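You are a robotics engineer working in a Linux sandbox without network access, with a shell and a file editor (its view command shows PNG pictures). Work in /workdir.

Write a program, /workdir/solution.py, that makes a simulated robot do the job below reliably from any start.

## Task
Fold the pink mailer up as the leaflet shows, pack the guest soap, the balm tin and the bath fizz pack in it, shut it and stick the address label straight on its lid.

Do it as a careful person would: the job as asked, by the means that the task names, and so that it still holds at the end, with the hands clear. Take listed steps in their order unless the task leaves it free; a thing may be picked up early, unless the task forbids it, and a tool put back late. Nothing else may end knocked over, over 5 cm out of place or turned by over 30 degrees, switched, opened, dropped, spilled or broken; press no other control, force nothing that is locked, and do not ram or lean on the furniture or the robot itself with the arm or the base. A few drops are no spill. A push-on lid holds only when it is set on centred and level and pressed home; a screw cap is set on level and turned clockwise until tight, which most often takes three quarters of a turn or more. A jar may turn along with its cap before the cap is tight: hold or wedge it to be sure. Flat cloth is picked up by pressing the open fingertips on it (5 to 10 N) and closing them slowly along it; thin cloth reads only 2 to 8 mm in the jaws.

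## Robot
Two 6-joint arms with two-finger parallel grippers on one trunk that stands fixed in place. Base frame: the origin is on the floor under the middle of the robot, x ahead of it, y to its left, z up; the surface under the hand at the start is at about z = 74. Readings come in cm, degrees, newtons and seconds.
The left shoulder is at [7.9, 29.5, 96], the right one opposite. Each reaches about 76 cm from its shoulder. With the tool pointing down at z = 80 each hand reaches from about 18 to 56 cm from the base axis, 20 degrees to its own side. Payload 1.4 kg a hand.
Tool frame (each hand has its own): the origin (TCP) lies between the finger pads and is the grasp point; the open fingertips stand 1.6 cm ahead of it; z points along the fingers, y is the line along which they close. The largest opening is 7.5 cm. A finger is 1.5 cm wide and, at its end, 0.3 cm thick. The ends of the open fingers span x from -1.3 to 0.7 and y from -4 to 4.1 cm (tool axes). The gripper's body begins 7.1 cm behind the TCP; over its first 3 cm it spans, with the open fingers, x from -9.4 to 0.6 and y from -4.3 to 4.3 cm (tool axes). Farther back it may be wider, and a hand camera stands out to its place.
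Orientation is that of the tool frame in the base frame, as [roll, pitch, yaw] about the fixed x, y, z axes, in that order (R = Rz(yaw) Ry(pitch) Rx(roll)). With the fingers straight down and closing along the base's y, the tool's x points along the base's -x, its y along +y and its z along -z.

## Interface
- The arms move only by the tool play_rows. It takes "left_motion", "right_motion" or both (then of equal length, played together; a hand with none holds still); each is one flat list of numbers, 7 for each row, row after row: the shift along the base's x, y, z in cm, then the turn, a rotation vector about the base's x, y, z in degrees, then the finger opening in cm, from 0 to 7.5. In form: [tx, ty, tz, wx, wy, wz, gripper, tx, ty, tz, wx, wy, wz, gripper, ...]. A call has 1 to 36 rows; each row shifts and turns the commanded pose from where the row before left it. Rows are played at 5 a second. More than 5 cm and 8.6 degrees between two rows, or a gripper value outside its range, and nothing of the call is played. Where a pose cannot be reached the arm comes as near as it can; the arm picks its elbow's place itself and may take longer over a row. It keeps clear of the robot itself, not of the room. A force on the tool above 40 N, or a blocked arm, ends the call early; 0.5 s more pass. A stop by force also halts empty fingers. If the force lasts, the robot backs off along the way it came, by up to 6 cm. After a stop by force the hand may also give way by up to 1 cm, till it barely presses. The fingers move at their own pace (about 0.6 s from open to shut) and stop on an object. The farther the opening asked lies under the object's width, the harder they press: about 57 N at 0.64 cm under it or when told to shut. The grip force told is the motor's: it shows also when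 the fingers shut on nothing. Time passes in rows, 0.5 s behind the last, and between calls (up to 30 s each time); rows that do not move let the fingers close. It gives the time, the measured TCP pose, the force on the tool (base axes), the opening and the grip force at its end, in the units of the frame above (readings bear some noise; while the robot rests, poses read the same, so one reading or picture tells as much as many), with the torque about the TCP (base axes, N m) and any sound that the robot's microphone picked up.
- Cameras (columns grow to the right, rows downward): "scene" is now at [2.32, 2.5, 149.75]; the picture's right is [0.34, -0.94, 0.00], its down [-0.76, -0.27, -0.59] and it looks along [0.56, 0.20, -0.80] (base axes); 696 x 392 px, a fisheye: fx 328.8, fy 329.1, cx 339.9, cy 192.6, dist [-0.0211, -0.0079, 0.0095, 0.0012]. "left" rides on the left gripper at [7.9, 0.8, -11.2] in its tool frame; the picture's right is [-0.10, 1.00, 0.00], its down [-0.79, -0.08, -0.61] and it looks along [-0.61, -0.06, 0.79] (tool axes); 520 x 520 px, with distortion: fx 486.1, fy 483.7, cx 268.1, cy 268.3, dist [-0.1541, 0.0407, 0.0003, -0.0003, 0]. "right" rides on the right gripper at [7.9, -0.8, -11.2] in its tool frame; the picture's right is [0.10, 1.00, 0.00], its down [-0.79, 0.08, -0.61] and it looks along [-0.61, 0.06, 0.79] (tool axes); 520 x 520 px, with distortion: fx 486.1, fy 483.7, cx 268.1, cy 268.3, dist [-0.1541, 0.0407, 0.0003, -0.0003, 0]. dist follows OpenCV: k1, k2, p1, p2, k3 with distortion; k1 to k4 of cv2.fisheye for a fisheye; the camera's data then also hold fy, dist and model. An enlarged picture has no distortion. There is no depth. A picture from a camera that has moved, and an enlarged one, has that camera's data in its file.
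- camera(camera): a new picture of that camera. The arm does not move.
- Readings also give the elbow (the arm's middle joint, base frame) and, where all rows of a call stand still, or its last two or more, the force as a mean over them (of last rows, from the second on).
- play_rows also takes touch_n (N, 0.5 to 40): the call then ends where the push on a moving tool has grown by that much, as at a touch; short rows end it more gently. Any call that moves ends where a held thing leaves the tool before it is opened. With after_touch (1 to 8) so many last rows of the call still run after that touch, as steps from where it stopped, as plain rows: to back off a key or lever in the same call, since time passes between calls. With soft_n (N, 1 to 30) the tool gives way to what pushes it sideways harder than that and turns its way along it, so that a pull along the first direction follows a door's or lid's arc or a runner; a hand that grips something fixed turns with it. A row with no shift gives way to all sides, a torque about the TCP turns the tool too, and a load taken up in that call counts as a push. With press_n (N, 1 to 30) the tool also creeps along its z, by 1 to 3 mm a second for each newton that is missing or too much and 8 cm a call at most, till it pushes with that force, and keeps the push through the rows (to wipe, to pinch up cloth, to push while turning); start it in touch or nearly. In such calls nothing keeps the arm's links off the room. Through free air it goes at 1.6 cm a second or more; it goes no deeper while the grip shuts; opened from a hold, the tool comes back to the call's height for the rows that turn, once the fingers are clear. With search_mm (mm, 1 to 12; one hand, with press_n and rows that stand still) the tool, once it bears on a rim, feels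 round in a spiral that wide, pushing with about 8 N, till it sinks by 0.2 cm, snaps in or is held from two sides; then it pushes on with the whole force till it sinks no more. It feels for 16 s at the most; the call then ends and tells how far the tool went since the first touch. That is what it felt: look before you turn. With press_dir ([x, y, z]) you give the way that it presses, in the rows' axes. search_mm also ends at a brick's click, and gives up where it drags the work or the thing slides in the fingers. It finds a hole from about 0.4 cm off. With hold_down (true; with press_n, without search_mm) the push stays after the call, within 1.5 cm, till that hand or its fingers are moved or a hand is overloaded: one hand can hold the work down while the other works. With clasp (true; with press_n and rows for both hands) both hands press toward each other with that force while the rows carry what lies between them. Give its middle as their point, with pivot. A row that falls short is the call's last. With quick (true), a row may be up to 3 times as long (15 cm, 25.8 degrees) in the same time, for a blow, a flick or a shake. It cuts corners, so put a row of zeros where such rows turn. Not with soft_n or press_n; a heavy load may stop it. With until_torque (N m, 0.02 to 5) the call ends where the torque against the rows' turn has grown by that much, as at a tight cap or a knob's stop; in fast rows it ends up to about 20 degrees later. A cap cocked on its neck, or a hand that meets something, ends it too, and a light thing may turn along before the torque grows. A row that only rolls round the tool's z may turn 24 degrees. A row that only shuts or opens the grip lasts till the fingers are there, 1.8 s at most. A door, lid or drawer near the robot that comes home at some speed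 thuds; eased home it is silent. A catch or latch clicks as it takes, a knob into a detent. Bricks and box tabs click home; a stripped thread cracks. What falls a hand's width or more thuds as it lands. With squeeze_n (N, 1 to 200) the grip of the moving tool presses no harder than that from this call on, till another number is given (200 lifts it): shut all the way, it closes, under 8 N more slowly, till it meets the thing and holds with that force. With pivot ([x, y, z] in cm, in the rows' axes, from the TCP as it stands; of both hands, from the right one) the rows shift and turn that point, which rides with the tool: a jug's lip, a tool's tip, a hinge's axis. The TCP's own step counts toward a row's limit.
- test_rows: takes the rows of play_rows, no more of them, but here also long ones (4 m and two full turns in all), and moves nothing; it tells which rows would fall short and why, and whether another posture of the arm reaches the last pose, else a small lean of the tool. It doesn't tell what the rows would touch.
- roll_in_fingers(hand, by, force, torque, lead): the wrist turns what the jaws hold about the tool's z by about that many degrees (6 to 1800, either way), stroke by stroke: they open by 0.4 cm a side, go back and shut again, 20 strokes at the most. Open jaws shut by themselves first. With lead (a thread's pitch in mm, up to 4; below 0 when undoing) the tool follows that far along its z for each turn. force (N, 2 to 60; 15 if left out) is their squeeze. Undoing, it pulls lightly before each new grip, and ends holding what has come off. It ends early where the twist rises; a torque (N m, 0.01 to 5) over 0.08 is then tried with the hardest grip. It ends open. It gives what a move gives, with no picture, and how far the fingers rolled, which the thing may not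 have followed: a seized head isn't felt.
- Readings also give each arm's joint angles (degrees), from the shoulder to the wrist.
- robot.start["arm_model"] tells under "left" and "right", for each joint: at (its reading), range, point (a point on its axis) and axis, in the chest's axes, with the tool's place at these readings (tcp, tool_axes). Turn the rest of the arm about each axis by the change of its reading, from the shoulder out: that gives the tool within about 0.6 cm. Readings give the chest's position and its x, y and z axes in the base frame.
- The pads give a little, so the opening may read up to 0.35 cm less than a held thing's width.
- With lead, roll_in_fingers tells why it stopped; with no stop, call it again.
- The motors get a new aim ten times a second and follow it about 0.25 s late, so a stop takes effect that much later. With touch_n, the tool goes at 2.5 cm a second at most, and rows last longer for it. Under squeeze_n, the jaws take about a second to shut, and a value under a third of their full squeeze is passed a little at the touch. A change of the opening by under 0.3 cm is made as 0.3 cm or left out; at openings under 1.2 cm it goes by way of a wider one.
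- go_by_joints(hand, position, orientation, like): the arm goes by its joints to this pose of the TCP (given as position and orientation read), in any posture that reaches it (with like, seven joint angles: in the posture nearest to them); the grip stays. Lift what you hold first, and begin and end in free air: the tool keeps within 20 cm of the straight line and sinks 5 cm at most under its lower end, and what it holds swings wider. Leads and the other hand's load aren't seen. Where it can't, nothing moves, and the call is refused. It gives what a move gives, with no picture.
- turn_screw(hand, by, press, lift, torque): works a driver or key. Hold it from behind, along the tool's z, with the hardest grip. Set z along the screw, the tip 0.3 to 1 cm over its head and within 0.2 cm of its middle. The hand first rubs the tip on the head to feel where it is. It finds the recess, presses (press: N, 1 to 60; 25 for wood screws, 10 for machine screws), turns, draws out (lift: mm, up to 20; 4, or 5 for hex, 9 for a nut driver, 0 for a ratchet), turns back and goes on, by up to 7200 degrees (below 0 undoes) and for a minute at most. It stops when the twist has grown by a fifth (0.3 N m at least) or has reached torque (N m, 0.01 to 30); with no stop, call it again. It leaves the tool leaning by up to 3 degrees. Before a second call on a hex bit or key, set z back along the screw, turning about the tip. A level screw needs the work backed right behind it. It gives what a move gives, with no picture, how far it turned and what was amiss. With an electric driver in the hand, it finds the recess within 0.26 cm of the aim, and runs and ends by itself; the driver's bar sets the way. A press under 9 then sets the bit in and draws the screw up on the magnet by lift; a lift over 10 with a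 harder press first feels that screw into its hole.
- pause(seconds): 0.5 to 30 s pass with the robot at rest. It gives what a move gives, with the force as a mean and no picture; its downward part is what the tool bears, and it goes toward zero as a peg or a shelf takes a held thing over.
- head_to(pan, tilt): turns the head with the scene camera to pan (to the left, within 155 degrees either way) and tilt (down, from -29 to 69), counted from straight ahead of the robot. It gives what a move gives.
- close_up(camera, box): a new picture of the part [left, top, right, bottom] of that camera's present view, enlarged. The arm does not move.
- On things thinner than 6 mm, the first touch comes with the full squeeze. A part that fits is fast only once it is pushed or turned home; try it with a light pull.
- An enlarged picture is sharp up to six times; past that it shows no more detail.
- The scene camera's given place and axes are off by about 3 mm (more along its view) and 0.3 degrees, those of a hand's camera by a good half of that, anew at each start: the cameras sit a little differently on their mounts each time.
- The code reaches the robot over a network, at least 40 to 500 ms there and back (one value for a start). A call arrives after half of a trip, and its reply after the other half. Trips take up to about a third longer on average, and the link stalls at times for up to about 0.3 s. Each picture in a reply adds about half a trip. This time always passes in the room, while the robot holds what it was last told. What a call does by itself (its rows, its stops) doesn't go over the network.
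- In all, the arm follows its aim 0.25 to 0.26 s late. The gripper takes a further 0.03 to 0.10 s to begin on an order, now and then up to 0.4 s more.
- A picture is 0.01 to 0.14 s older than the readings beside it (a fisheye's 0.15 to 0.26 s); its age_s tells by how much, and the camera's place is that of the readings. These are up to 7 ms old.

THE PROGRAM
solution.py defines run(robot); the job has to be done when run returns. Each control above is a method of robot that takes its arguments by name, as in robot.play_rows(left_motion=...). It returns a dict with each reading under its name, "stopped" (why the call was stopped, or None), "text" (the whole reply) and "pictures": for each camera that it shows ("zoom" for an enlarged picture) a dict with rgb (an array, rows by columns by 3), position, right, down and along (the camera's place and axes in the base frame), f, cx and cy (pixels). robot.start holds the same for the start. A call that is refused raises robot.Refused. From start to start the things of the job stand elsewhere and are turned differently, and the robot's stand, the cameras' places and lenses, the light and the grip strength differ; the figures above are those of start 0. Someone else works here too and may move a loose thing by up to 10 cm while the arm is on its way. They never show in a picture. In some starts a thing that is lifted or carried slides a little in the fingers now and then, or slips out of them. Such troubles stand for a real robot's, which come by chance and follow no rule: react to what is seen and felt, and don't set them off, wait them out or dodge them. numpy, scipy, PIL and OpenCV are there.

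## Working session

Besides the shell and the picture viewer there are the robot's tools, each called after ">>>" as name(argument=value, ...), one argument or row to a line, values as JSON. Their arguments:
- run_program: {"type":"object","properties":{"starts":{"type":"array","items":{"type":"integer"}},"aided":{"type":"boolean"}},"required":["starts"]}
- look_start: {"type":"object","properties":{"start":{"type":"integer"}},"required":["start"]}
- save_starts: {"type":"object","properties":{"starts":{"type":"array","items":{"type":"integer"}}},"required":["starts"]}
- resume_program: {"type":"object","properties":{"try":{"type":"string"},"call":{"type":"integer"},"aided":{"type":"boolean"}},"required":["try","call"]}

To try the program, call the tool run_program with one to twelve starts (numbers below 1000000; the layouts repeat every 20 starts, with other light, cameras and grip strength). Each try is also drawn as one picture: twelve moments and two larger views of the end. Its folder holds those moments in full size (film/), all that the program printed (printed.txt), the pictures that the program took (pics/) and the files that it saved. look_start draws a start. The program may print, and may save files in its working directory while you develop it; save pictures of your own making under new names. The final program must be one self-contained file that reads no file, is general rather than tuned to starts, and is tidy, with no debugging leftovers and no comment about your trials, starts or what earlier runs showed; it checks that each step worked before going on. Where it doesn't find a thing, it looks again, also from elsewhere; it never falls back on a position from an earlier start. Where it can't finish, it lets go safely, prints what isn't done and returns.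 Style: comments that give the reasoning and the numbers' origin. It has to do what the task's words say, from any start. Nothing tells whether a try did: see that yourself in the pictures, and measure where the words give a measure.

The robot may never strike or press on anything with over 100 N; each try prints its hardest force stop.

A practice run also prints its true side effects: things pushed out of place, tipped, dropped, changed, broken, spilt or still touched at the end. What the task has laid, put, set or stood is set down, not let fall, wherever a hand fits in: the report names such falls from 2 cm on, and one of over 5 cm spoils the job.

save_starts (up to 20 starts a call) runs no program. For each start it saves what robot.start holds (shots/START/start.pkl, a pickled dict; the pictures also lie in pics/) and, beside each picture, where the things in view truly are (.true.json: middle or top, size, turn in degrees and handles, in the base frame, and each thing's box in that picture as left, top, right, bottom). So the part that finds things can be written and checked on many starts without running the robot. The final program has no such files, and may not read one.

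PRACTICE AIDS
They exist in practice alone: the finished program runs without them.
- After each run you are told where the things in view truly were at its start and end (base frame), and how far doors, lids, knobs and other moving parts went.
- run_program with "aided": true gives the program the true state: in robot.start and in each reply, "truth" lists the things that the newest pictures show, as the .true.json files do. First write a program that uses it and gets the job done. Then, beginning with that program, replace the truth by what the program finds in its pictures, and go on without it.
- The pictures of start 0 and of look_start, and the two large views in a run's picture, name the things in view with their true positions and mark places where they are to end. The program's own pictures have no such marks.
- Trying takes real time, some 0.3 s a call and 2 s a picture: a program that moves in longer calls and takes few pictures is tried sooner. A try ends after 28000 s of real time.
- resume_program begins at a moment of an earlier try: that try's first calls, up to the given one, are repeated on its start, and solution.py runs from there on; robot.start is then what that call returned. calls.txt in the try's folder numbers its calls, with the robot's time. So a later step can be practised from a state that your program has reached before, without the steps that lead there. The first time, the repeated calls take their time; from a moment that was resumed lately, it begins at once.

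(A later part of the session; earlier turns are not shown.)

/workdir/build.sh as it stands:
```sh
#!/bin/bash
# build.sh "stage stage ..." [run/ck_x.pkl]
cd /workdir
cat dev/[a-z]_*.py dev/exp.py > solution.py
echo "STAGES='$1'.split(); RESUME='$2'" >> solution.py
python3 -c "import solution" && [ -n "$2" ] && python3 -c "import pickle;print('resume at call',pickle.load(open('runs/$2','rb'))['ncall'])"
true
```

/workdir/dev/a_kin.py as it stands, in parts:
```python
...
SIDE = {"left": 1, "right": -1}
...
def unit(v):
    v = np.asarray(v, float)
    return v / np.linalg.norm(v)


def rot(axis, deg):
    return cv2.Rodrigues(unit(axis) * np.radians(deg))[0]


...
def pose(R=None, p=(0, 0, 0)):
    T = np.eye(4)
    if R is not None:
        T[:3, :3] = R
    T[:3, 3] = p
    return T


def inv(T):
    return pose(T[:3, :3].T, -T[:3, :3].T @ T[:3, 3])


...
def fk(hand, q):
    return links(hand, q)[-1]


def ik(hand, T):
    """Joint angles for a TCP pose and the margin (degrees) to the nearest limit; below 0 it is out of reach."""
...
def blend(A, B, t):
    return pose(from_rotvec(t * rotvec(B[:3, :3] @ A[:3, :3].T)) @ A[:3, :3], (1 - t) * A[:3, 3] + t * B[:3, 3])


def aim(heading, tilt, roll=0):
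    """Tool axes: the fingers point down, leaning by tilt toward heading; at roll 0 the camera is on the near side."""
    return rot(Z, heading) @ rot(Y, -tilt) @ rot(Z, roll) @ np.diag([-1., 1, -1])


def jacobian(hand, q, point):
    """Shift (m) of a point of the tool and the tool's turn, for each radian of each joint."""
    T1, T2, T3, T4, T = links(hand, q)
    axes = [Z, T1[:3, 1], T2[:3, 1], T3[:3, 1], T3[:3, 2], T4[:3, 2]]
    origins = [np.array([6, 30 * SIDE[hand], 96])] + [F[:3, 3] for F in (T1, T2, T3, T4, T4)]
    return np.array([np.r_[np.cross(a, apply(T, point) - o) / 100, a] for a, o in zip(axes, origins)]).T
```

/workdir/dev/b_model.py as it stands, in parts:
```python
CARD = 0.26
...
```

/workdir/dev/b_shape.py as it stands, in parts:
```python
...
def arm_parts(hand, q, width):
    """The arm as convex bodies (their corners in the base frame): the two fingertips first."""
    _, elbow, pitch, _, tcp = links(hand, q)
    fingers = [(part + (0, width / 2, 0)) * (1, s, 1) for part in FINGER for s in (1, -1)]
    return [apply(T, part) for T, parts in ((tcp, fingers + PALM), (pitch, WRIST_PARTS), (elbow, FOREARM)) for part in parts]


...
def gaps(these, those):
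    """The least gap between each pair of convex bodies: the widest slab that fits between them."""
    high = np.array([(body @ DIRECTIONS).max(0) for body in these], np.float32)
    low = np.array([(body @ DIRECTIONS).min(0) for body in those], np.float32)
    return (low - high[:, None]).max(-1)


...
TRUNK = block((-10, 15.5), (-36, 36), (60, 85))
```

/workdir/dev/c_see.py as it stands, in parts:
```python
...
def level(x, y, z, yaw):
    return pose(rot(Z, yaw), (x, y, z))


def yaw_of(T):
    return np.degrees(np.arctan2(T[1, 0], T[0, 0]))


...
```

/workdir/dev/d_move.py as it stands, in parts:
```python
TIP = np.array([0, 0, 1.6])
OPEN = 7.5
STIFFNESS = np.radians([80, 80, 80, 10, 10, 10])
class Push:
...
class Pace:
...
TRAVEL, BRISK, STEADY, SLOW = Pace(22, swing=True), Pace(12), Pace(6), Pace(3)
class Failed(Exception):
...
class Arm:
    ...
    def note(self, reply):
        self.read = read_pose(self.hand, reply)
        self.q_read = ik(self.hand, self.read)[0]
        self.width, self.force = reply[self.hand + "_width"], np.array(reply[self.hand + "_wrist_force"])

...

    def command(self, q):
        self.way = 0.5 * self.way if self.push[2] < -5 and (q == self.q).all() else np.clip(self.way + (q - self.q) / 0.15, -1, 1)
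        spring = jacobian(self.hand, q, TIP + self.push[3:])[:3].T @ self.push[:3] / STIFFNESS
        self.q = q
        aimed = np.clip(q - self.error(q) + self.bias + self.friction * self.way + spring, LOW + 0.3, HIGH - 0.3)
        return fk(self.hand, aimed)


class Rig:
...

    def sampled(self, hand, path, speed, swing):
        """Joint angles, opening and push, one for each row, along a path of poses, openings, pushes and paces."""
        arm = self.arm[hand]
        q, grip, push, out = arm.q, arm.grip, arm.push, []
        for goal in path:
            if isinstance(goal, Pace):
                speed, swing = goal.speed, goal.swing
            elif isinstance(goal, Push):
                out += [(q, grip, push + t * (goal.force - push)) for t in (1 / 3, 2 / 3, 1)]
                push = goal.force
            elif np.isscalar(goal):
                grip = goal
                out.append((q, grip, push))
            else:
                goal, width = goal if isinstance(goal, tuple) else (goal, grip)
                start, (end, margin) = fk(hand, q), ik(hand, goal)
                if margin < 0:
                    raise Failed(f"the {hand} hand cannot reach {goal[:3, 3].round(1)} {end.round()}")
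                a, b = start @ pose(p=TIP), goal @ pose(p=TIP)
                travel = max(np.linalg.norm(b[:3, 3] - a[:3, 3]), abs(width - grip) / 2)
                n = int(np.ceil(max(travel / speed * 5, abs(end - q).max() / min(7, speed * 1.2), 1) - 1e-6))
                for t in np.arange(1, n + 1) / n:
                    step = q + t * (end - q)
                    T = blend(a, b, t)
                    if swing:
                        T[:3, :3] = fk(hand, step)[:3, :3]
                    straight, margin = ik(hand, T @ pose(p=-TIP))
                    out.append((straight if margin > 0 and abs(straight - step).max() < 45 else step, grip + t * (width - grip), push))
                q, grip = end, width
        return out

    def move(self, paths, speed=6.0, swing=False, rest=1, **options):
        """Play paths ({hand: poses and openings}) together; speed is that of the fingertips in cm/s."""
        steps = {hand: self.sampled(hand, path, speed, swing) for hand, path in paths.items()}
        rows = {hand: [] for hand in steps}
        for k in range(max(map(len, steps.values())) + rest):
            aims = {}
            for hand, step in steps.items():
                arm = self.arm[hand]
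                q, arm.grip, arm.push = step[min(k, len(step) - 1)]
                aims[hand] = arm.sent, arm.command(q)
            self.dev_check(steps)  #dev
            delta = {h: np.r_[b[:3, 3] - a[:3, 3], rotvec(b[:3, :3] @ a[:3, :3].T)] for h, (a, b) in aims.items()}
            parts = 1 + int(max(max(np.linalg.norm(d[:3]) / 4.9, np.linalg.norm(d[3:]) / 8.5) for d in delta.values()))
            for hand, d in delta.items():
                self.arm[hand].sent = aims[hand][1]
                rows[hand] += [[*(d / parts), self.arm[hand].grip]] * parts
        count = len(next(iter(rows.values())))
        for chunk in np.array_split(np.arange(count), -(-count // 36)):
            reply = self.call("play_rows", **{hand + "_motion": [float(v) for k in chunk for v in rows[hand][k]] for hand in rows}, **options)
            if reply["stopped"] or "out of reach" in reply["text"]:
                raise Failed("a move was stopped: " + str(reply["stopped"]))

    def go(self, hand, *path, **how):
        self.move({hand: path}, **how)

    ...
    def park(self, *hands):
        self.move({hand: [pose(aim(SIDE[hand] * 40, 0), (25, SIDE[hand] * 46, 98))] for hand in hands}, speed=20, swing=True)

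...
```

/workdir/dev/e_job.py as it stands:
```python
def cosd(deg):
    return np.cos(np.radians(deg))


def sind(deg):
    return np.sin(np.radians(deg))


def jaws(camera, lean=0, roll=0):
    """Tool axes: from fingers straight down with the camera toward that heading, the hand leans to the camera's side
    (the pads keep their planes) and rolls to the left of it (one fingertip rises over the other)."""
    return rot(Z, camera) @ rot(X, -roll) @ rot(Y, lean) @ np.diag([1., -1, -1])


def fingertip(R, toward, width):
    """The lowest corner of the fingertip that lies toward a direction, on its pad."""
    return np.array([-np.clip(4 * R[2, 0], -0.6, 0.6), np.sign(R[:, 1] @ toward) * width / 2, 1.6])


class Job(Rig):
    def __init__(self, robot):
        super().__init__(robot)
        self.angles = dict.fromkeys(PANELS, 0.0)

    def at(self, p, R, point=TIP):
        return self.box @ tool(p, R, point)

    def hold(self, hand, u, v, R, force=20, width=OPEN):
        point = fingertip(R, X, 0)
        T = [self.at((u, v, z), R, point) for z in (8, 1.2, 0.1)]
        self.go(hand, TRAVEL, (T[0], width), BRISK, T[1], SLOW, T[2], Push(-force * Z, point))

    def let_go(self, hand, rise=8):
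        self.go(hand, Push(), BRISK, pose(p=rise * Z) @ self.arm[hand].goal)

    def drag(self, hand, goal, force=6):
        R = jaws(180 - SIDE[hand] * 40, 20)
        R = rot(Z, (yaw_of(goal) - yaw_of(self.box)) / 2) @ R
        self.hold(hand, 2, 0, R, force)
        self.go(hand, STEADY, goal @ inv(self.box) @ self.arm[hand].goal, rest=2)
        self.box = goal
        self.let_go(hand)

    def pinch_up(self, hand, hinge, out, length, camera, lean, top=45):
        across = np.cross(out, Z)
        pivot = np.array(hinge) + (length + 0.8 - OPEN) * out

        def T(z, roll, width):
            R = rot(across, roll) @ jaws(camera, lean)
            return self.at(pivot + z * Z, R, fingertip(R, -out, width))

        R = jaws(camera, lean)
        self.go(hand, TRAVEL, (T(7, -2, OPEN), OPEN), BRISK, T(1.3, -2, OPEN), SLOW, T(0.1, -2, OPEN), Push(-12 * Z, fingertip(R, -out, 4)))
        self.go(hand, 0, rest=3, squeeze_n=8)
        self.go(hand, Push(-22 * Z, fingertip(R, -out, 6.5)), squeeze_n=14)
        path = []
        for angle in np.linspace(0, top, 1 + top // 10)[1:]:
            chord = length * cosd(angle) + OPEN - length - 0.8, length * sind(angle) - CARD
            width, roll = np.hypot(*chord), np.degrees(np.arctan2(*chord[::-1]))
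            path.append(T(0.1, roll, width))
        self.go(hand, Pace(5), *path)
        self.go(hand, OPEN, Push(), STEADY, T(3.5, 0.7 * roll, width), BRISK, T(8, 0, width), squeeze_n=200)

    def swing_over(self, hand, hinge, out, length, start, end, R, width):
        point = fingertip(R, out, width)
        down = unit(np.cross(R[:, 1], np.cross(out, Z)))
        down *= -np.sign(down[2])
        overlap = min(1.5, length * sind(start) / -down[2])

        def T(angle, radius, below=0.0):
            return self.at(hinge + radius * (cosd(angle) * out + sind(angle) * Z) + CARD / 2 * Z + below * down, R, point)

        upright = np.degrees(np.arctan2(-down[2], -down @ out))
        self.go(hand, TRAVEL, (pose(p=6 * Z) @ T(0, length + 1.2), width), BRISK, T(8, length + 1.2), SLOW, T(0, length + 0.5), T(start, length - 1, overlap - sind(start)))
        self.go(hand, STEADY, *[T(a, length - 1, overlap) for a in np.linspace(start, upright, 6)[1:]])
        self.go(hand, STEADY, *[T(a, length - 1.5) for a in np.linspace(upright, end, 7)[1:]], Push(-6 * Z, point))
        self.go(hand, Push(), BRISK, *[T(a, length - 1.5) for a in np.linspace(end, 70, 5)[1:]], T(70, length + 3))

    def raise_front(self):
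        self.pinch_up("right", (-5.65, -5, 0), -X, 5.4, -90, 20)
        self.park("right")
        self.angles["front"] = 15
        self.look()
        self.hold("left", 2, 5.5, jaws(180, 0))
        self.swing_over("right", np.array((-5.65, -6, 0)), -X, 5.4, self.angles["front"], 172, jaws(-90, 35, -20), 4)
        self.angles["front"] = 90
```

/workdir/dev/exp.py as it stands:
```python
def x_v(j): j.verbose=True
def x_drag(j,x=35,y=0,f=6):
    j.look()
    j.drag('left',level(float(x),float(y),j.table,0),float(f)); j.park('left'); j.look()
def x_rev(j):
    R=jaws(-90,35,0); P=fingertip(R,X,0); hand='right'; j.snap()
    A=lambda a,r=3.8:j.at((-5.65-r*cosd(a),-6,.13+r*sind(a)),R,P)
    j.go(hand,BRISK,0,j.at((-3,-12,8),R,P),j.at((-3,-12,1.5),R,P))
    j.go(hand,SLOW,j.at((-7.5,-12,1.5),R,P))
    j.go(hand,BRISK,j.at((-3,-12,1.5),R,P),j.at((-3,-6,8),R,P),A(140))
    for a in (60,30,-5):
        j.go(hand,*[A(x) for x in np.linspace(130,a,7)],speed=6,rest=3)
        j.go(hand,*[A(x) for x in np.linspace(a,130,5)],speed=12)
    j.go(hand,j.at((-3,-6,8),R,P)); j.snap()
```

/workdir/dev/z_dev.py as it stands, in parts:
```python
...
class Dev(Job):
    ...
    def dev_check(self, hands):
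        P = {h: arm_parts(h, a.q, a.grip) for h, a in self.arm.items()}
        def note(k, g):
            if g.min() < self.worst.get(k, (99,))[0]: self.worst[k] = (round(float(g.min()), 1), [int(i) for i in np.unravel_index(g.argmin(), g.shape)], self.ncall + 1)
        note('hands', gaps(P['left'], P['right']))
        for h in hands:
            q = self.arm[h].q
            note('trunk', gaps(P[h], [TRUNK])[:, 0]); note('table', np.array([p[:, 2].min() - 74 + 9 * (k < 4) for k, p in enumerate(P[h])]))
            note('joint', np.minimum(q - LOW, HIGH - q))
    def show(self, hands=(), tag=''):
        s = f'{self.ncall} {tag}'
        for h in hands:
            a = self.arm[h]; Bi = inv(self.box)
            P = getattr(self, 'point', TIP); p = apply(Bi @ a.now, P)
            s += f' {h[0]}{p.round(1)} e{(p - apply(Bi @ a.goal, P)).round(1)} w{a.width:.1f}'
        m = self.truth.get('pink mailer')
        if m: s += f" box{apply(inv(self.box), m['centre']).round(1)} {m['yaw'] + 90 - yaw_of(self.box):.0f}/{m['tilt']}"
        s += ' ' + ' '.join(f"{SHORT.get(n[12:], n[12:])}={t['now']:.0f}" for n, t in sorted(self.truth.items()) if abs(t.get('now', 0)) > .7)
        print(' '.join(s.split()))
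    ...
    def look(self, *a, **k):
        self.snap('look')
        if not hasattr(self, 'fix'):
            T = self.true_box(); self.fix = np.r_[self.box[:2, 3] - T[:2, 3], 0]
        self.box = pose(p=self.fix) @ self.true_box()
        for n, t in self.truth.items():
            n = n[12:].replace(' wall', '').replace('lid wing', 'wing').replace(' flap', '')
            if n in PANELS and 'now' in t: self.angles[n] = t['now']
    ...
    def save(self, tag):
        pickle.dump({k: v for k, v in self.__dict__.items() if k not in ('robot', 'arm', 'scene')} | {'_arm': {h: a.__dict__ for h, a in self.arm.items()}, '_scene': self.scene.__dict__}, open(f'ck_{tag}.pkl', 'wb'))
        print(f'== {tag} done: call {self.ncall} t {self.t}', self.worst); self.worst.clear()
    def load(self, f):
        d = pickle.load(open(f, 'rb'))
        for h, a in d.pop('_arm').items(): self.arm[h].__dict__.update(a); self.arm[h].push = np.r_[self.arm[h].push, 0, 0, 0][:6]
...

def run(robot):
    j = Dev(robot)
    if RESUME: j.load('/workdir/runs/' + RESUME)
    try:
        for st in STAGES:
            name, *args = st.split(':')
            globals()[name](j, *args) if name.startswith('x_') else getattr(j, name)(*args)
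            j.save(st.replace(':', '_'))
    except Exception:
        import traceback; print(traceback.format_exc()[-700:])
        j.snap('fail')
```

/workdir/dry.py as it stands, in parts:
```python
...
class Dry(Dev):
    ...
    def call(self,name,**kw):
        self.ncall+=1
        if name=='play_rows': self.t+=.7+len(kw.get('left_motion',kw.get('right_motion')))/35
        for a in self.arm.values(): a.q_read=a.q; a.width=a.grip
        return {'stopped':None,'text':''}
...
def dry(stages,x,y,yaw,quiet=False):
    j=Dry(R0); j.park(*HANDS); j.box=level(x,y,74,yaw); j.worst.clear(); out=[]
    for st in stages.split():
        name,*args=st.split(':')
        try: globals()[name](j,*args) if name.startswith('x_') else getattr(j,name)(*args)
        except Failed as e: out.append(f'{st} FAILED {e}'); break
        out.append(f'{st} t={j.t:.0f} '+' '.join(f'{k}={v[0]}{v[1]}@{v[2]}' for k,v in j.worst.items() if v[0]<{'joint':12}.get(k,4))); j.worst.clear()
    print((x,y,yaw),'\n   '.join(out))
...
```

View /workdir/pics/m.png

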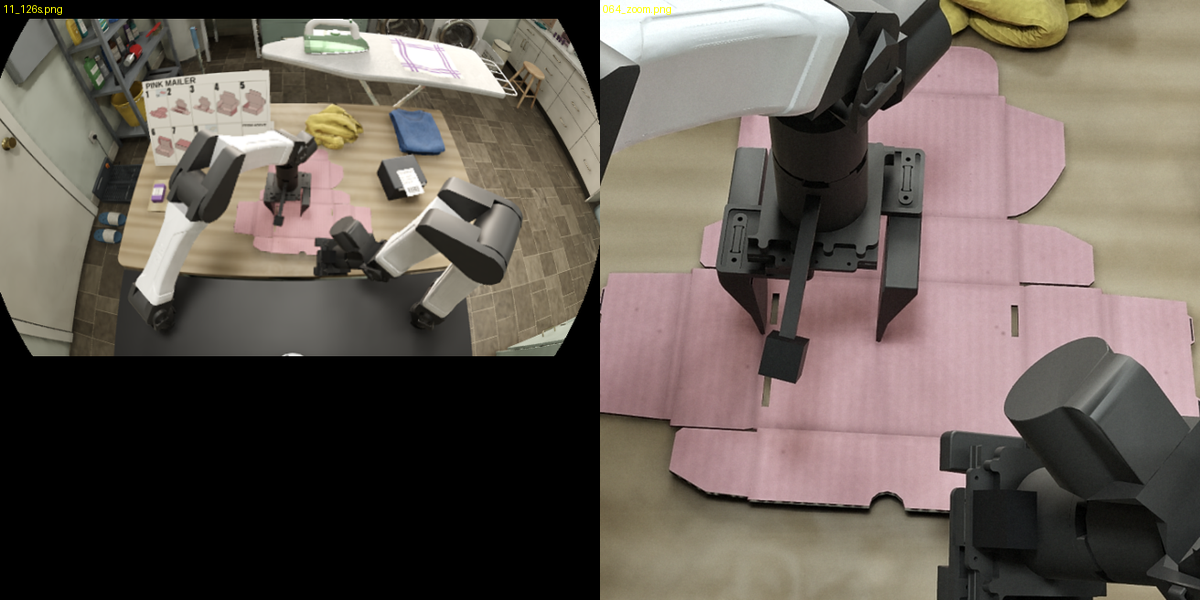

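```bash
cd /workdir
python3 - <<'EOF'
s=open('dev/d_move.py').read()
a=s.index('    def sampled('); b=s.index('    def move(')
s=s[:a]+'''    def sampled(self, hand, path, speed, swing):
        """Joint angles, opening and push, one for each row, along a path. Its items are poses, openings, pushes
        and paces; those in one tuple are reached together."""
        arm = self.arm[hand]
        q, grip, push, out = arm.q, arm.grip, arm.push, []
        for item in path:
            end, width, force, n = q, grip, push, 0
            for goal in item if isinstance(item, tuple) else [item]:
                if isinstance(goal, Pace):
                    speed, swing = goal.speed, goal.swing
                elif isinstance(goal, Push):
                    force = goal.force
                    n = max(n, 1, np.linalg.norm((force - push)[:3]) / 6)
                elif np.isscalar(goal):
                    width, n = goal, max(n, 1)
                else:
                    end, margin = ik(hand, goal)
                    if margin < 0:
                        raise Failed(f"the {hand} hand cannot reach {goal[:3, 3].round(1)} {end.round()}")
            a, b = fk(hand, q) @ pose(p=TIP), fk(hand, end) @ pose(p=TIP)
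            n = int(np.ceil(max(n, np.linalg.norm(b[:3, 3] - a[:3, 3]) / speed * 5, abs(end - q).max() / min(7, speed * 1.2)) - 1e-6))
            for t in np.arange(1, n + 1) / max(n, 1):
                step = q + t * (end - q)
                T = blend(a, b, t)
                if swing:
                    T[:3, :3] = fk(hand, step)[:3, :3]
                straight, margin = ik(hand, T @ pose(p=-TIP))
                usable = end is not q and margin > 0 and abs(straight - step).max() < 45
                out.append((straight if usable else step, grip + t * (width - grip), push + t * (force - push)))
            q, grip, push = end, width, force
        return out

'''+s[b:]
s=s.replace("(q == self.q).all()","np.allclose(q, self.q)")
s=s.replace('''    def command(self, q):''','''    def load(self):
        """The force that the fingertip exerts, from how far the joints lag behind their aim."""
        lag = ik(self.hand, self.sent)[0] - self.q_read - self.bias - self.friction * self.way
        J = jacobian(self.hand, self.q_read, TIP + self.push[3:])[:3].T
        return np.linalg.lstsq(J / (STIFFNESS * self.friction)[:, None], lag / self.friction, rcond=None)[0]

    def command(self, q):''')
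open('dev/d_move.py','w').write(s)
s=open('dev/z_dev.py').read()
s=s.replace("P = getattr(self, 'point', TIP);","P = TIP + a.push[3:];").replace("w{a.width:.1f}'","f{(self.box[:3, :3].T @ a.load()).round(1)} w{a.width:.1f}'").replace("format_exc()[-700:]","format_exc()[-250:]")
open('dev/z_dev.py','w').write(s)
s=open('dev/e_job.py').read()
a=s.index('    def swing_over(')
s=s[:a]+'''    def swing_over(self, hand, hinge, out, length, start, end, R, width):
        point = fingertip(R, out, width)
        down = unit(np.cross(R[:, 1], np.cross(out, Z)))
        down *= -np.sign(down[2])
        overlap = min(1.5, (length * sind(start) - 0.3) / -down[2])

        def ray(angle):
            return cosd(angle) * out + sind(angle) * Z

        def T(angle, radius, below=0.0, off=0.0):
            return self.at(hinge + radius * ray(angle) + CARD / 2 * Z + below * down + off * out, R, point)

        def F(angle, radius, inward):
            return Push(self.box[:3, :3] @ (crease(17.2, angle, start) / radius * ray(angle + 90) - inward * ray(angle)), point)

        upright = np.degrees(np.arctan2(-down[2], -down @ out))
        near = T(start, length, overlap, 1.2)
        self.go(hand, TRAVEL, (pose(p=6 * Z) @ near, width), BRISK, pose(p=Z) @ near, SLOW, near, (T(start, length, overlap), F(start, length, 2)))
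        for a in np.linspace(start, upright, 4)[1:]:
            self.go(hand, STEADY, (T(a, length, overlap), F(a, length, 2)))
        for a in np.linspace(upright, end, 6)[1:]:
            self.go(hand, STEADY, (T(a, length - 1.5), F(a, length - 1.5, 0)))
        self.go(hand, Push(-10 * Z, point))
        self.go(hand, BRISK, *[(T(a, length - 1.5), F(a - 60, length, 0)) for a in np.linspace(end, 70, 5)[1:]], (T(70, length + 3), Push()))

    def lift_front(self):
        self.pinch_up("right", (-5.65, -5, 0), -X, 5.4, -90, 28, top=60)
        self.park("right")
        self.angles["front"] = 20
        self.look()

    def raise_front(self):
        self.hold("left", 2, 5.5, jaws(180, 0))
        self.swing_over("right", np.array((-5.65, -6.5, 0)), -X, 5.4, self.angles["front"], 172, jaws(-90, 28, -10), 4)
        self.angles["front"] = 90
'''
s=s.replace('''class Job(Rig):''','''def crease(length, angle, rest=0.0):
    """The moment (N cm) that holds a crease of that length at an angle."""
    return 0.016 * length * max(0, min(angle - rest, 0.43 * angle + 4.8))


class Job(Rig):''')
open('dev/e_job.py','w').write(s)
EOF
python3 dry.py "x_drag:35:-4 lift_front raise_front x_rev" 34.4 -7.5 -2; ./build.sh "x_v x_drag:35:-4 lift_front raise_front x_rev" 024_start0/ck_calibrate.pkl
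```

```text
(34.4, -7.5, -2.0) x_drag:35:-4 t=16 
   lift_front t=39 table=1.4[5]@10
   raise_front t=65 hands=1.9[5, 5]@21 trunk=3.3[6]@13
   x_rev t=89 
resume at call 31
```

>>> resume_program(
  try="024_start0",
  call=31,
  aided=true,
)

```text
start 0: the program ran to its end; ended at 100 s after 10 calls; force stops 0; side effects: gift box is still touched; gift box front is still touched; picture: runs/028_start0/film.png
truly, at the start (base frame, cm): pink mailer middle [34.4, -7.5, 74.1], turned -92.0 degrees; guest soap middle [44.9, 43.3, 75.9], turned -178.0 degrees; pink mailer inside top [34.8, -7.5, 74.3], turned -92.0 degrees; balm tin middle [45.1, 35.5, 75.8], turned -178.0 degrees; bath fizz pack middle [45.4, 27.7, 76.0], turned -178.0 degrees; address label middle [45.2, -35.6, 81.5], turned -78.0 degrees; pink mailer front wall middle [26.2, -7.2, 74.1], turned to 0.0 degrees (shut 90.0, open 0.0); pink mailer left inner wall middle [35.1, 9.9, 74.1], turned to 0.0 degrees (shut 90.0, open 0.0); pink mailer right front ear middle [25.9, -18.1, 74.1], turned to -0.0 degrees (shut 90.0, open 0.0); pink mailer left wall top middle [35.0, 7.0, 74.1], turned to 0.0 degrees (shut 90.0, open 0.0); pink mailer left front ear middle [26.7, 3.8, 74.1], turned to -0.0 degrees (shut 90.0, open 0.0); gift board middle [45.1, 35.5, 74.4], turned -178.0 degrees; pink mailer right outer wall middle [34.0, -19.0, 74.1], turned to -0.0 degrees (shut 90.0, open 0.0); pink mailer left outer wall middle [34.9, 4.0, 74.1], turned to -0.0 degrees (shut 90.0, open 0.0); pink mailer right wall top middle [33.9, -22.0, 74.1], turned to 0.0 degrees (shut 90.0, open 0.0); pink mailer back wall middle [42.8, -7.8, 74.1], turned to -0.0 degrees (shut 90.0, open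 0.0)
truly, at the end (base frame, cm): pink mailer middle [35.0, -6.3, 74.2], turned -93.0 degrees; guest soap middle [44.9, 43.3, 75.9], turned -178.0 degrees; pink mailer inside top [35.4, -6.3, 74.3], turned -93.0 degrees; balm tin middle [45.1, 35.5, 75.8], turned -178.0 degrees; bath fizz pack middle [45.4, 27.7, 76.0], turned -178.0 degrees; address label middle [45.2, -35.6, 81.5], turned -78.0 degrees; pink mailer right front ear middle [26.3, -16.9, 74.2], turned to 0.0 degrees (shut 90.0, open 0.0); pink mailer front wall middle [26.7, -5.9, 74.1], turned to -0.0 degrees (shut 90.0, open 0.0); pink mailer right outer wall middle [34.5, -17.8, 74.2], turned to 0.0 degrees (shut 90.0, open 0.0); pink mailer right inner wall middle [34.2, -23.7, 74.2], turned to -0.0 degrees (shut 90.0, open 0.0); pink mailer left front ear middle [27.3, 5.0, 74.2], turned to 0.0 degrees (shut 90.0, open 0.0); pink mailer back wall middle [43.3, -6.6, 74.2], turned to -0.0 degrees (shut 90.0, open 0.0); pink mailer left outer wall middle [35.5, 5.2, 74.2], turned to 0.0 degrees (shut 90.0, open 0.0); pink mailer left wall top middle [35.6, 8.2, 74.2], turned to -0.0 degrees (shut 90.0, open 0.0); pink mailer left back ear middle [43.6, 4.3, 74.2], turned to 0.0 degrees (shut 90.0, open 0.0); pink mailer left inner wall middle [35.8, 11.1, 74.2], turned to -0.0 degrees (shut 90.0, open 0.0)
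truly, parts that move: pink mailer front wall turns from 90 (shut) to 0 (open) degrees: 0 at the start, 0 to 0 on the way, -0 at the end; pink mailer left inner wall turns from 90 (shut) to 0 (open) degrees: 0 at the start, 0 to 0 on the way, -0 at the end; pink mailer right front ear turns from 90 (shut) to 0 (open) degrees: -0 at the start, -0 to -0 on the way, 0 at the end; pink mailer left wall top turns from 90 (shut) to 0 (open) degrees: 0 at the start, 0 to 0 on the way, -0 at the end; pink mailer left front ear turns from 90 (shut) to 0 (open) degrees: -0 at the start, -0 to -0 on the way, 0 at the end; pink mailer right outer wall turns from 90 (shut) to 0 (open) degrees: -0 at the start, -0 to -0 on the way, 0 at the end; pink mailer left outer wall turns from 90 (shut) to 0 (open) degrees: -0 at the start, -0 to -0 on the way, 0 at the end; pink mailer right wall top turns from 90 (shut) to 0 (open) degrees: 0 at the start, 0 to 0 on the way, -0 at the end
```

```bash
cd /workdir && ./L 3 3 400
```

```text
runs/028_start0
== x_v done: call 31 t 77.9 {}
32 snap look 044 box[-0.3 0.1 0.1] -0/0
33 l[1.4 0.4 0.5] e[-0.6 0.4 0.4] f[ 1.4 -0.8 -8.5] w7.5 box[-0.2 -0. 0.1] 0/0
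34 l[1.9 1.9 0.6] e[-0.2 -1.8 0.5] f[ 0.9 2.1 -6.1] w7.5 box[0.1 1.1 0.1] 0/0
35 l[ 2. -0.7 8.3] e[-0.4 -0.4 -0. ] f[0.6 0.8 0.4] w7.5 box[-0.1 -2.4 0.2] -2/0
36 l[-9.9 50.1 22.3] e[ 0.1 0.1 -0.1] f[ 0. -0. 0.6] w7.5 box[-0.1 -2.4 0.2] -2/0
37 snap look 051 box[-0.1 -2.4 0.2] -2/0
== x_drag_35_-4 done: call 37 t 90.6 {'hands': (27.1, [5, 2], 33), 'trunk': (9.1, [9], 33), 'table': (5.8, [4], 33), 'joint': (12.4, [3], 36)}
38 r[-7. -5.6 0.2] e[-0.9 -0.6 0.2] f[ 2. 2.2 -18.1] w7.5 box[-0.1 0.2 0.2] 0/0
39 r[-6.4 -5.6 0.2] e[-0.3 -0.6 0.2] f[ 1. 1.9 -16. ] w5.7 box[-0.2 0.2 0.2] -1/0
   !! 40 ["right hand out of reach, approached as far as the arm can: row 2 (row 2: the arm would meet the robot's body; short by 1.1 cm and 3.0 degrees)"]
40 r[-5.5 -5.8 -0.1] e[-0.7 -0.8 -0.2] f[ 0.6 1.1 -24.3] w5.6 box[-0.2 0.2 0.2] -1/0
"solution.py", line 479, in go
    self.move({hand: path}, **how)
    ~~~~~~~~~^^^^^^^^^^^^^^^^^^^^^
  File "solution.py", line 476, in move
    raise Failed("a move was stopped: " + str(reply["stopped"]))
<run_path>.Failed: a move was stopped: None

41 snap fail 056 box[-0.2 0.2 0.2] -1/0
```

```bash
cd /workdir && python3 - <<'EOF'
s=open('dev/z_dev.py').read()
s=s.replace('''        for h in hands:
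            q = self.arm[h].q
''','''        C = {h: arm_parts(h, ik(h, hands[h][1] if h in hands else a.sent)[0], a.grip) for h, a in self.arm.items()}
        note('cmd hands', gaps(C['left'], C['right']))
        for h in hands:
            q = self.arm[h].q
            note('cmd trunk', gaps(C[h], [TRUNK])[:, 0])
''')
open('dev/z_dev.py','w').write(s)
s=open('dev/d_move.py').read()
s=s.replace("self.dev_check(steps)","self.dev_check(aims)")
open('dev/d_move.py','w').write(s)
EOF
python3 dry.py "lift_front raise_front" 35.2 -6.4 -2 38 -4 0 38 4 0 40 4 0
```

```text
(35.2, -6.4, -2.0) lift_front t=26 cmd trunk=1.3[6]@4 table=1.4[5]@6
   raise_front t=52 hands=1.9[5, 5]@17 cmd hands=3.0[12, 5]@15 cmd trunk=2.5[6]@9 trunk=3.4[6]@9
(38.0, -4.0, 0.0) lift_front t=26 table=1.4[5]@6 joint=8.2[3]@5
   raise_front t=52 hands=1.9[5, 5]@17 cmd hands=3.1[12, 5]@15
(38.0, 4.0, 0.0) lift_front t=28 table=1.4[5]@6 joint=8.1[3]@6
   raise_front t=53 hands=1.9[5, 5]@17 cmd hands=3.5[8, 5]@15
(40.0, 4.0, 0.0) lift_front t=28 table=1.4[5]@6 joint=0.3[3]@5
   raise_front t=54 hands=1.9[5, 5]@17 cmd hands=3.6[8, 5]@15
```

```bash
cd /workdir && python3 - <<'EOF'
s=open('dev/e_job.py').read()
a=s.index('    def drag('); b=s.index('    def pinch_up(')
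s=s[:a]+'''    def drag(self, hand, goal, force=6):
        arm = self.arm[hand]
        R = rot(Z, (yaw_of(self.box) - yaw_of(goal)) / -2) @ jaws(180 - SIDE[hand] * 40, 15)
        self.hold(hand, 2, 0, R, force)
        grip = inv(arm.now) @ self.box
        for _ in range(3):
            box = arm.now @ grip
            self.go(hand, STEADY, goal @ inv(level(*box[:2, 3], self.table, yaw_of(box))) @ arm.goal)
        self.box = goal
        self.go(hand, (arm.now, Push()), BRISK, pose(p=8 * Z) @ arm.now)

'''+s[b:]
s=s.replace("-90, 28, top=60","-90, 22, top=55")
open('dev/e_job.py','w').write(s)
s=open('dry.py').read()
s=s.replace("{'joint':12}.get(k,4)","{'joint':10,'cmd hands':2,'hands':2.5,'table':2}.get(k,4.5)")
open('dry.py','w').write(s)
s=open('dev/z_dev.py').read()
s=s.replace("t {self.t}', self.worst)","t {self.t}')")
open('dev/z_dev.py','w').write(s)
EOF
python3 dry.py "x_drag:38.5:-3 lift_front raise_front x_rev" 40.2 -1 3; ./build.sh "x_v x_drag:38.5:-3 lift_front raise_front x_rev" 024_start25/ck_calibrate.pkl
```

```text
(40.2, -1.0, 3.0) x_drag:38.5:-3 t=17 
   lift_front t=40 
   raise_front t=66 hands=1.9[5, 5]@23
   x_rev t=90 
resume at call 31
```

>>> resume_program(
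  try="024_start25",
  call=31,
  aided=true,
)

```text
start 25: the program ran to its end; ended at 166 s after 39 calls; force stops 0; side effects: gift box is still touched; gift box left side is still touched; picture: runs/029_start25/film.png
truly, at the start (base frame, cm): pink mailer middle [40.2, -1.0, 74.1], turned -87.0 degrees; guest soap middle [48.1, 23.7, 75.9], turned -64.0 degrees; pink mailer inside top [40.6, -1.0, 74.3], turned -87.0 degrees; balm tin middle [55.1, 27.2, 75.8], turned -64.0 degrees; bath fizz pack middle [62.1, 30.6, 76.0], turned -64.0 degrees; address label middle [48.3, -43.4, 81.5], turned -80.0 degrees; pink mailer right front ear middle [32.6, -12.3, 74.1], turned to -0.0 degrees (shut 90.0, open 0.0); pink mailer right outer wall middle [40.7, -12.5, 74.1], turned to -0.0 degrees (shut 90.0, open 0.0); pink mailer right wall top middle [40.9, -15.5, 74.1], turned to 0.0 degrees (shut 90.0, open 0.0); pink mailer front wall middle [32.0, -1.4, 74.1], turned to 0.0 degrees (shut 90.0, open 0.0); pink mailer right inner wall middle [41.0, -18.4, 74.1], turned to 0.0 degrees (shut 90.0, open 0.0); pink mailer right back ear middle [48.9, -11.6, 74.1], turned to 0.0 degrees (shut 90.0, open 0.0); pink mailer back wall middle [48.5, -0.7, 74.1], turned to -0.0 degrees (shut 90.0, open 0.0); pink mailer left front ear middle [31.6, 9.6, 74.1], turned to -0.0 degrees (shut 90.0, open 0.0); pink mailer left outer wall middle [39.7, 10.5, 74.1], turned to -0.0 degrees (shut 90.0, open 0.0); pink mailer right lid wing middle [57.2, -9.9, 74.1], turned to 0.0 degrees (shut 90.0, open 0.0)
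truly, at the end (base frame, cm): pink mailer middle [39.5, -2.3, 74.1], turned -86.0 degrees; guest soap middle [48.1, 23.7, 75.9], turned -64.0 degrees; pink mailer inside top [39.9, -2.2, 74.3], turned -86.0 degrees; bath fizz pack middle [62.1, 30.6, 76.0], turned -64.0 degrees; address label middle [48.3, -43.4, 81.5], turned -80.0 degrees; pink mailer left outer wall middle [38.7, 9.2, 74.1], turned to 0.0 degrees (shut 90.0, open 0.0); pink mailer back wall middle [47.8, -1.7, 74.1], turned to 0.0 degrees (shut 90.0, open 0.0); pink mailer left back ear middle [46.9, 9.2, 74.2], turned to 0.0 degrees (shut 90.0, open 0.0); pink mailer left wall top middle [38.5, 12.2, 74.1], turned to 0.0 degrees (shut 90.0, open 0.0); pink mailer front wall middle [31.2, -2.8, 74.3], turned to 2.5 degrees (shut 90.0, open 0.0); pink mailer left front ear middle [30.6, 8.1, 74.3], turned to 0.0 degrees (shut 90.0, open 0.0); pink mailer right outer wall middle [40.2, -13.7, 74.2], turned to 0.2 degrees (shut 90.0, open 0.0); pink mailer right front ear middle [32.1, -13.7, 74.3], turned to 0.0 degrees (shut 90.0, open 0.0); pink mailer left inner wall middle [38.3, 15.1, 74.2], turned to 0.0 degrees (shut 90.0, open 0.0); pink mailer right wall top middle [40.4, -16.7, 74.2], turned to 0.0 degrees (shut 90.0, open 0.0); pink mailer right inner wall middle [40.6, -19.6, 74.2], turned to -0.0 degrees (shut 90.0, open 0.0)
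truly, parts that move: pink mailer right front ear turns from 90 (shut) to 0 (open) degrees: -0 at the start, -0 to -0 on the way, 0 at the end; pink mailer right outer wall turns from 90 (shut) to 0 (open) degrees: -0 at the start, -0 to 0.2 on the way, 0.2 at the end; pink mailer right wall top turns from 90 (shut) to 0 (open) degrees: 0 at the start, 0 to 0 on the way, 0 at the end; pink mailer front wall turns from 90 (shut) to 0 (open) degrees: 0 at the start, 0 to 5.1 on the way, 2.5 at the end; pink mailer right inner wall turns from 90 (shut) to 0 (open) degrees: 0 at the start, 0 to 0 on the way, -0 at the end; pink mailer right back ear turns from 90 (shut) to 0 (open) degrees: 0 at the start, 0 to 0 on the way, 0 at the end; pink mailer back wall turns from 90 (shut) to 0 (open) degrees: -0 at the start, -0 to -0 on the way, 0 at the end; pink mailer left front ear turns from 90 (shut) to 0 (open) degrees: -0 at the start, -0 to -0 on the way, 0 at the end
```

```bash
cd /workdir && ./L 3 3 400
```

```text
runs/029_start25
== x_v done: call 31 t 78.6
32 snap look 043 box[-0.4 0.2 0.1] 1/0
33 l[ 1.4 -0. 0.4] e[-0.6 -0. 0.3] f[ 0.5 0.2 -6.3] w7.5 box[-0.4 0.2 0.1] -0/0
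34 l[ 0.8 -0.8 0.5] e[1.1 1. 0.4] f[-1.2 -1.6 -7.2] w7.5 box[-0.7 -0.1 0.1] -0/0
35 l[-0.5 -2.1 0.6] e[1.4 0.7 0.5] f[-1.6 -1.4 -7.3] w7.5 box[-1.6 -0.9 0.1] -0/0
36 l[-0.7 -2.2 0.5] e[1.6 0.3 0.4] f[-2.1 -0.7 -5.9] w7.5 box[-1.7 -1. 0.1] -0/0
37 l[ 2.2 -0.6 8.3] e[ 0.2 0.2 -0.4] f[-0.6 -0. 1.4] w7.5 box[0.5 0.7 0.2] 3/0
38 l[-13.6 49. 22.2] e[-0.1 -0. -0.2] f[0.1 0.1 1.3] w7.5 box[0.5 0.7 0.2] 3/0
39 snap look 052 box[0.5 0.7 0.2] 3/0
== x_drag_38.5_-3 done: call 39 t 92.9
40 r[-7.1 -5.6 0.2] e[-1. -0.6 0.2] f[ 1.1 0.8 -15.6] w7.5 box[-0.3 0.3 0.2] -0/0
41 r[-6.4 -5.6 0.2] e[-0.3 -0.6 0.2] f[ 0.4 0.8 -14.4] w5.7 box[-0.4 0.3 0.2] -0/0
42 r[-5.5 -5.8 0. ] e[-0.7 -0.8 -0.1] f[ 0.3 0.6 -24.8] w5.5 box[-0.4 0.3 0.2] -0/0
43 r[-3.5 -5.5 -1.7] e[ 0.7 -0.5 -1.7] f[ 0.5 0.5 -17. ] w0.4 box[-0.4 0.3 0.2] -0/0 F=3
44 r[-7.6 -4.5 8.5] e[-0.2 -0.1 0.3] f[ 0.4 0.3 -1.5] w7.5 box[-0.1 0.2 0.2] -0/0 F=3
45 r[-16.7 -42.8 22.3] e[-0. -0.1 -0. ] f[ 0.2 0.1 -0.2] w7.5 box[-0.1 0.2 0.2] -0/0
46 snap look 062 box[-0.1 0.2 0.2] -0/0
== lift_front done: call 46 t 116.3
47 l[1.6 5.3 0.2] e[-0.4 -0.2 0.1] f[ 0.2 0.6 -18.4] w7.5 box[-0.4 0.2 0.2] -0/0 F=3
48 r[-10.8 -6.4 0.4] e[-0.4 0.1 -0.1] f[ 2.1 -1.3 4. ] w4.0 box[-0.2 0.2 0.1] 1/0 F=2
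49 r[-7.6 -5.4 3.4] e[1.9 1.1 1.3] f[ 1.8 0.7 -5. ] w4.0 box[-0.2 0.2 0.1] 1/0 F=5
50 r[-6. -5.7 4.4] e[2.1 0.8 1. ] f[ 0.8 0.1 -3.5] w4.0 box[-0.2 0.2 0.1] 1/0 F=5
51 r[-4.9 -6.1 4.3] e[1.5 0.4 0.4] f[-0.1 -1.2 1.4] w4.0 box[-0.2 0.2 0.1] 1/0 F=5
52 r[-2.5 -5.8 5. ] e[2.5 0.7 1. ] f[ 0.2 -0.9 1.1] w4.0 box[-0.2 0.2 0.1] 1/0 F=5
53 r[-1.4 -6.2 4.4] e[2.5 0.3 0.8] f[ 0.1 -0.5 0.2] w4.0 box[-0.2 0.2 0.1] 1/0 F=5
54 r[-1. -6.5 3.1] e[ 1.8 -0. 0.2] f[-0.3 -0.8 1.4] w4.0 box[-0.2 0.2 0.1] 1/0 F=5
55 r[-1.3 -6.7 1.5] e[ 0.9 -0.2 -0.3] f[-0.5 -1.3 2.1] w4.0 box[-0.2 0.2 0.1] 1/0 F=5
56 r[-1.8 -6.9 0.3] e[ 0. -0.4 -0.3] f[-0.5 -0.5 -1. ] w4.0 box[-0.2 0.2 0.1] 1/0 F=5
57 r[-1.9 -6.9 0.3] e[-0.1 -0.4 -0.4] f[-1.4 -1. -4.1] w4.0 box[-0.2 0.2 0.1] 1/0 F=5
58 r[-6.1 -5.9 9.4] e[0.5 0.1 0.7] f[ 0.6 1.2 -3.9] w4.0 box[-0.2 0.2 0.1] 1/0 F=5
== raise_front done: call 58 t 141.5
59 snap 077 box[-0.2 0.2 0.1] 1/0 F=5
60 r[ -3.4 -11.7 1.6] e[-0.4 -0.1 -0.2] f[ 0.1 -0. 0.8] w0.0 box[-0.2 0.2 0.1] 1/0 F=5
61 r[ -7.6 -11.6 1.8] e[-0.1 -0.1 -0. ] f[ 0.2 0.7 -1.4] w0.0 box[-0.2 0.2 0.1] 1/0 F=5
62 r[-3.2 -5.6 2.8] e[-0.5 -0.1 -0.1] f[ 0.2 -0.7 2. ] w0.0 box[-0.2 0.2 0.1] 1/0 F=5
63 r[-7.8 -5.6 3.8] e[-0.3 -0.1 0. ] f[ 0.3 -0.1 0.8] w0.0 box[-0.2 0.2 0.1] 1/0 F=5
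64 r[-3.2 -5.3 3.5] e[-0. 0.2 0.1] f[-0.1 -1.1 1.8] w0.0 box[-0.2 0.2 0.1] 1/0 F=5
65 r[-9.4 -5.8 2.2] e[-0.4 -0.3 -0.2] f[-0. 0.3 -0.3] w0.0 box[-0.2 0.2 0.1] 1/0 F=5
66 r[-3.1 -5.3 3.4] e[0.1 0.2 0.1] f[-0.2 -0.8 1.4] w0.0 box[-0.2 0.2 0.1] 1/0 F=5
67 r[-9.9 -5.9 0.7] e[-0.5 -0.4 0.6] f[ 1.7 2.9 -4.6] w0.0 box[-0.2 0.2 0.1] 1/0
68 r[-3.1 -5.5 3.5] e[0.1 0. 0.1] f[-0.1 0.1 -0.2] w0.0 box[-0.2 0.2 0.1] 1/0 F=2
69 r[-2.7 -5.3 8.8] e[0.3 0.2 0.5] f[ 0. -0. -0.4] w0.0 box[-0.2 0.2 0.1] 1/0 F=2
70 snap 091 box[-0.2 0.2 0.1] 1/0 F=2
== x_rev done: call 70 t 165.4
```

```bash
cd /workdir && python3 - <<'EOF'
s=open('dev/e_job.py').read()
a=s.index('    def hold('); b=s.index('    def let_go(')
s=s[:a]+'''    def land(self, hand, T, width, push):
        """Set the fingertips down at T. They touch first and push after that, or the soft wrist would swing them aside."""
        self.go(hand, TRAVEL, (raised(T, 7), width), BRISK, raised(T, 1.3), SLOW, raised(T, -0.4), width, (T, push))

    def hold(self, hand, u, v, R, force=20, width=OPEN):
        point = fingertip(R, X, 0)
        self.land(hand, self.at((u, v, CARD), R, point), width, Push(-force * Z, point))

'''+s[b:]
a=s.index('    def pinch_up('); b=s.index('    def swing_over(')
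s=s[:a]+'''    def pinch_up(self, hand, hinge, out, length, camera, lean, top=45):
        arm, across, R = self.arm[hand], np.cross(out, Z), jaws(camera, lean)

        def T(z, roll, width):
            turned = rot(across, roll) @ R
            return self.at(pivot + z * Z, turned, fingertip(turned, -out, width))

        pivot = np.array(hinge) + (length + 0.7 - OPEN) * out
        for _ in range(4):
            self.land(hand, T(CARD, -2, OPEN), OPEN, Push(-12 * Z, fingertip(R, -out, 3)))
            self.go(hand, 0, squeeze_n=8)
            span = arm.width
            if span > 6.2:
                inside, path = span - length, []
                pivot = np.array(hinge) - inside * out if 0 else pivot
                for angle in np.linspace(0, top, 1 + top // 10):
                    chord = length * cosd(angle) + inside, length * sind(angle) - CARD
                    width, roll = np.hypot(*chord), np.degrees(np.arctan2(*chord[::-1]))
                    path.append((T(CARD, roll, width), Push(-22 * Z, fingertip(R, -out, width))))
                self.go(hand, path[0], squeeze_n=14)
                self.go(hand, Pace(5), *path[1:])
                held = arm.width > 4
                self.go(hand, (OPEN, Push()), STEADY, T(3.5, 0.7 * roll, width), BRISK, T(8, 0, width), squeeze_n=200)
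                if held:
                    return
            else:
                self.go(hand, (OPEN, Push()), BRISK, T(3, -2, OPEN), squeeze_n=200)
                pivot = pivot + (span - 6.8 if span > 4 else 0.6) * out
        raise Failed("a flap would not come up")

'''+s[b:]
s=s.replace("                pivot = np.array(hinge) - inside * out if 0 else pivot\n","")
s=s.replace('''def crease(''','''def raised(T, by):
    return pose(p=by * Z) @ T


def crease(''')
open('dev/e_job.py','w').write(s)
s=open('dry.py').read()
s=s.replace("a.width=a.grip","a.width=6.7 if a.grip==0 and a.push[2]<-10 else a.grip")
open('dry.py','w').write(s)
EOF
python3 dry.py "lift_front raise_front x_rev" 39.5 -2.3 3; ./build.sh "lift_front raise_front x_rev" 029_start25/ck_x_drag_38.5_-3.pkl
```

```text
(39.5, -2.3, 3.0) lift_front t=26 joint=3.2[3]@6
   raise_front t=52 hands=1.9[5, 5]@18
   x_rev t=76 
resume at call 39
```

>>> resume_program(
  try="029_start25",
  call=39,
  aided=true,
)

```text
start 25: the program ran to its end; ended at 103 s after 4 calls; force stops 0; side effects: gift box is still touched; gift box front is still touched; picture: runs/030_start25/film.png
truly, at the start (base frame, cm): pink mailer middle [40.2, -1.0, 74.1], turned -87.0 degrees; guest soap middle [48.1, 23.7, 75.9], turned -64.0 degrees; pink mailer inside top [40.6, -1.0, 74.3], turned -87.0 degrees; balm tin middle [55.1, 27.2, 75.8], turned -64.0 degrees; bath fizz pack middle [62.1, 30.6, 76.0], turned -64.0 degrees; address label middle [48.3, -43.4, 81.5], turned -80.0 degrees; pink mailer right front ear middle [32.6, -12.3, 74.1], turned to -0.0 degrees (shut 90.0, open 0.0); pink mailer right outer wall middle [40.7, -12.5, 74.1], turned to -0.0 degrees (shut 90.0,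 open 0.0); pink mailer right wall top middle [40.9, -15.5, 74.1], turned to 0.0 degrees (shut 90.0, open 0.0); pink mailer front wall middle [32.0, -1.4, 74.1], turned to 0.0 degrees (shut 90.0, open 0.0); pink mailer right inner wall middle [41.0, -18.4, 74.1], turned to 0.0 degrees (shut 90.0, open 0.0); pink mailer right back ear middle [48.9, -11.6, 74.1], turned to 0.0 degrees (shut 90.0, open 0.0); pink mailer back wall middle [48.5, -0.7, 74.1], turned to -0.0 degrees (shut 90.0, open 0.0); pink mailer left front ear middle [31.6, 9.6, 74.1], turned to -0.0 degrees (shut 90.0, open 0.0); pink mailer left outer wall middle [39.7, 10.5, 74.1], turned to -0.0 degrees (shut 90.0, open 0.0); pink mailer right lid wing middle [57.2, -9.9, 74.1], turned to 0.0 degrees (shut 90.0, open 0.0)
truly, at the end (base frame, cm): pink mailer middle [38.9, -2.3, 74.1], turned -87.0 degrees; guest soap middle [48.1, 23.7, 75.9], turned -64.0 degrees; pink mailer inside top [39.3, -2.3, 74.3], turned -87.0 degrees; balm tin middle [55.1, 27.2, 75.8], turned -64.0 degrees; bath fizz pack middle [62.1, 30.6, 76.0], turned -64.0 degrees; pink mailer front wall middle [30.7, -2.7, 74.2], turned to 1.5 degrees (shut 90.0, open 0.0); pink mailer right front ear middle [31.3, -13.6, 74.2], turned to 0.0 degrees (shut 90.0, open 0.0); pink mailer right outer wall middle [39.5, -13.8, 74.2], turned to 0.0 degrees (shut 90.0, open 0.0); pink mailer right wall top middle [39.6, -16.8, 74.2], turned to -0.0 degrees (shut 90.0, open 0.0); pink mailer right inner wall middle [39.8, -19.7, 74.2], turned to -0.0 degrees (shut 90.0, open 0.0); pink mailer left front ear middle [30.2, 8.3, 74.2], turned to 0.0 degrees (shut 90.0, open 0.0); pink mailer back wall middle [47.2, -1.9, 74.2], turned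 to 0.0 degrees (shut 90.0, open 0.0); pink mailer left outer wall middle [38.4, 9.2, 74.2], turned to 0.0 degrees (shut 90.0, open 0.0); pink mailer left wall top middle [38.2, 12.2, 74.2], turned to -0.0 degrees (shut 90.0, open 0.0); pink mailer left back ear middle [46.5, 9.1, 74.2], turned to 0.0 degrees (shut 90.0, open 0.0); pink mailer left inner wall middle [38.1, 15.1, 74.2], turned to -0.0 degrees (shut 90.0, open 0.0)
truly, parts that move: pink mailer right front ear turns from 90 (shut) to 0 (open) degrees: -0 at the start, -0 to -0 on the way, 0 at the end; pink mailer right outer wall turns from 90 (shut) to 0 (open) degrees: -0 at the start, -0 to -0 on the way, 0 at the end; pink mailer right wall top turns from 90 (shut) to 0 (open) degrees: 0 at the start, 0 to 0 on the way, -0 at the end; pink mailer front wall turns from 90 (shut) to 0 (open) degrees: 0 at the start, 0 to 1.5 on the way, 1.5 at the end; pink mailer right inner wall turns from 90 (shut) to 0 (open) degrees: 0 at the start, 0 to 0 on the way, -0 at the end; pink mailer right back ear turns from 90 (shut) to 0 (open) degrees: 0 at the start, 0 to 0 on the way, 0 at the end; pink mailer back wall turns from 90 (shut) to 0 (open) degrees: -0 at the start, -0 to -0 on the way, 0 at the end; pink mailer left front ear turns from 90 (shut) to 0 (open) degrees: -0 at the start, -0 to -0 on the way, 0 at the end
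```

```bash
cd /workdir && ./L 3 3 400
```

```text
runs/030_start25
40 r[-7.2 -5.4 0.2] e[-0.7 -0.4 0. ] f[ 0.4 0.2 -12.6] w7.5 box[-0.4 0.2 0.1] -0/0
41 r[-6.8 -5.4 0.2] e[-0.3 -0.4 -0. ] f[ -0.2 0.2 -11.7] w6.2 box[-0.5 0.2 0.2] -0/0
42 r[-5.6 -5.7 -0.1] e[-1.3 -0.7 -0.3] f[ 1.1 0.2 -25.2] w6.0 box[-0.5 0.2 0.1] -0/0 F=2
^^^^^^^^^^^^^^^^^^^^^^^
  File "solution.py", line 442, in sampled
    raise Failed(f"the {hand} hand cannot reach {goal[:3, 3].round(1)} {end.round()}")
<run_path>.Failed: the right hand cannot reach [34.8 -7.8 77.5] [ 27.  72.  53.  91.  38. -70.]

43 snap fail 059 box[-0.5 0.2 0.1] -0/0 F=2
```

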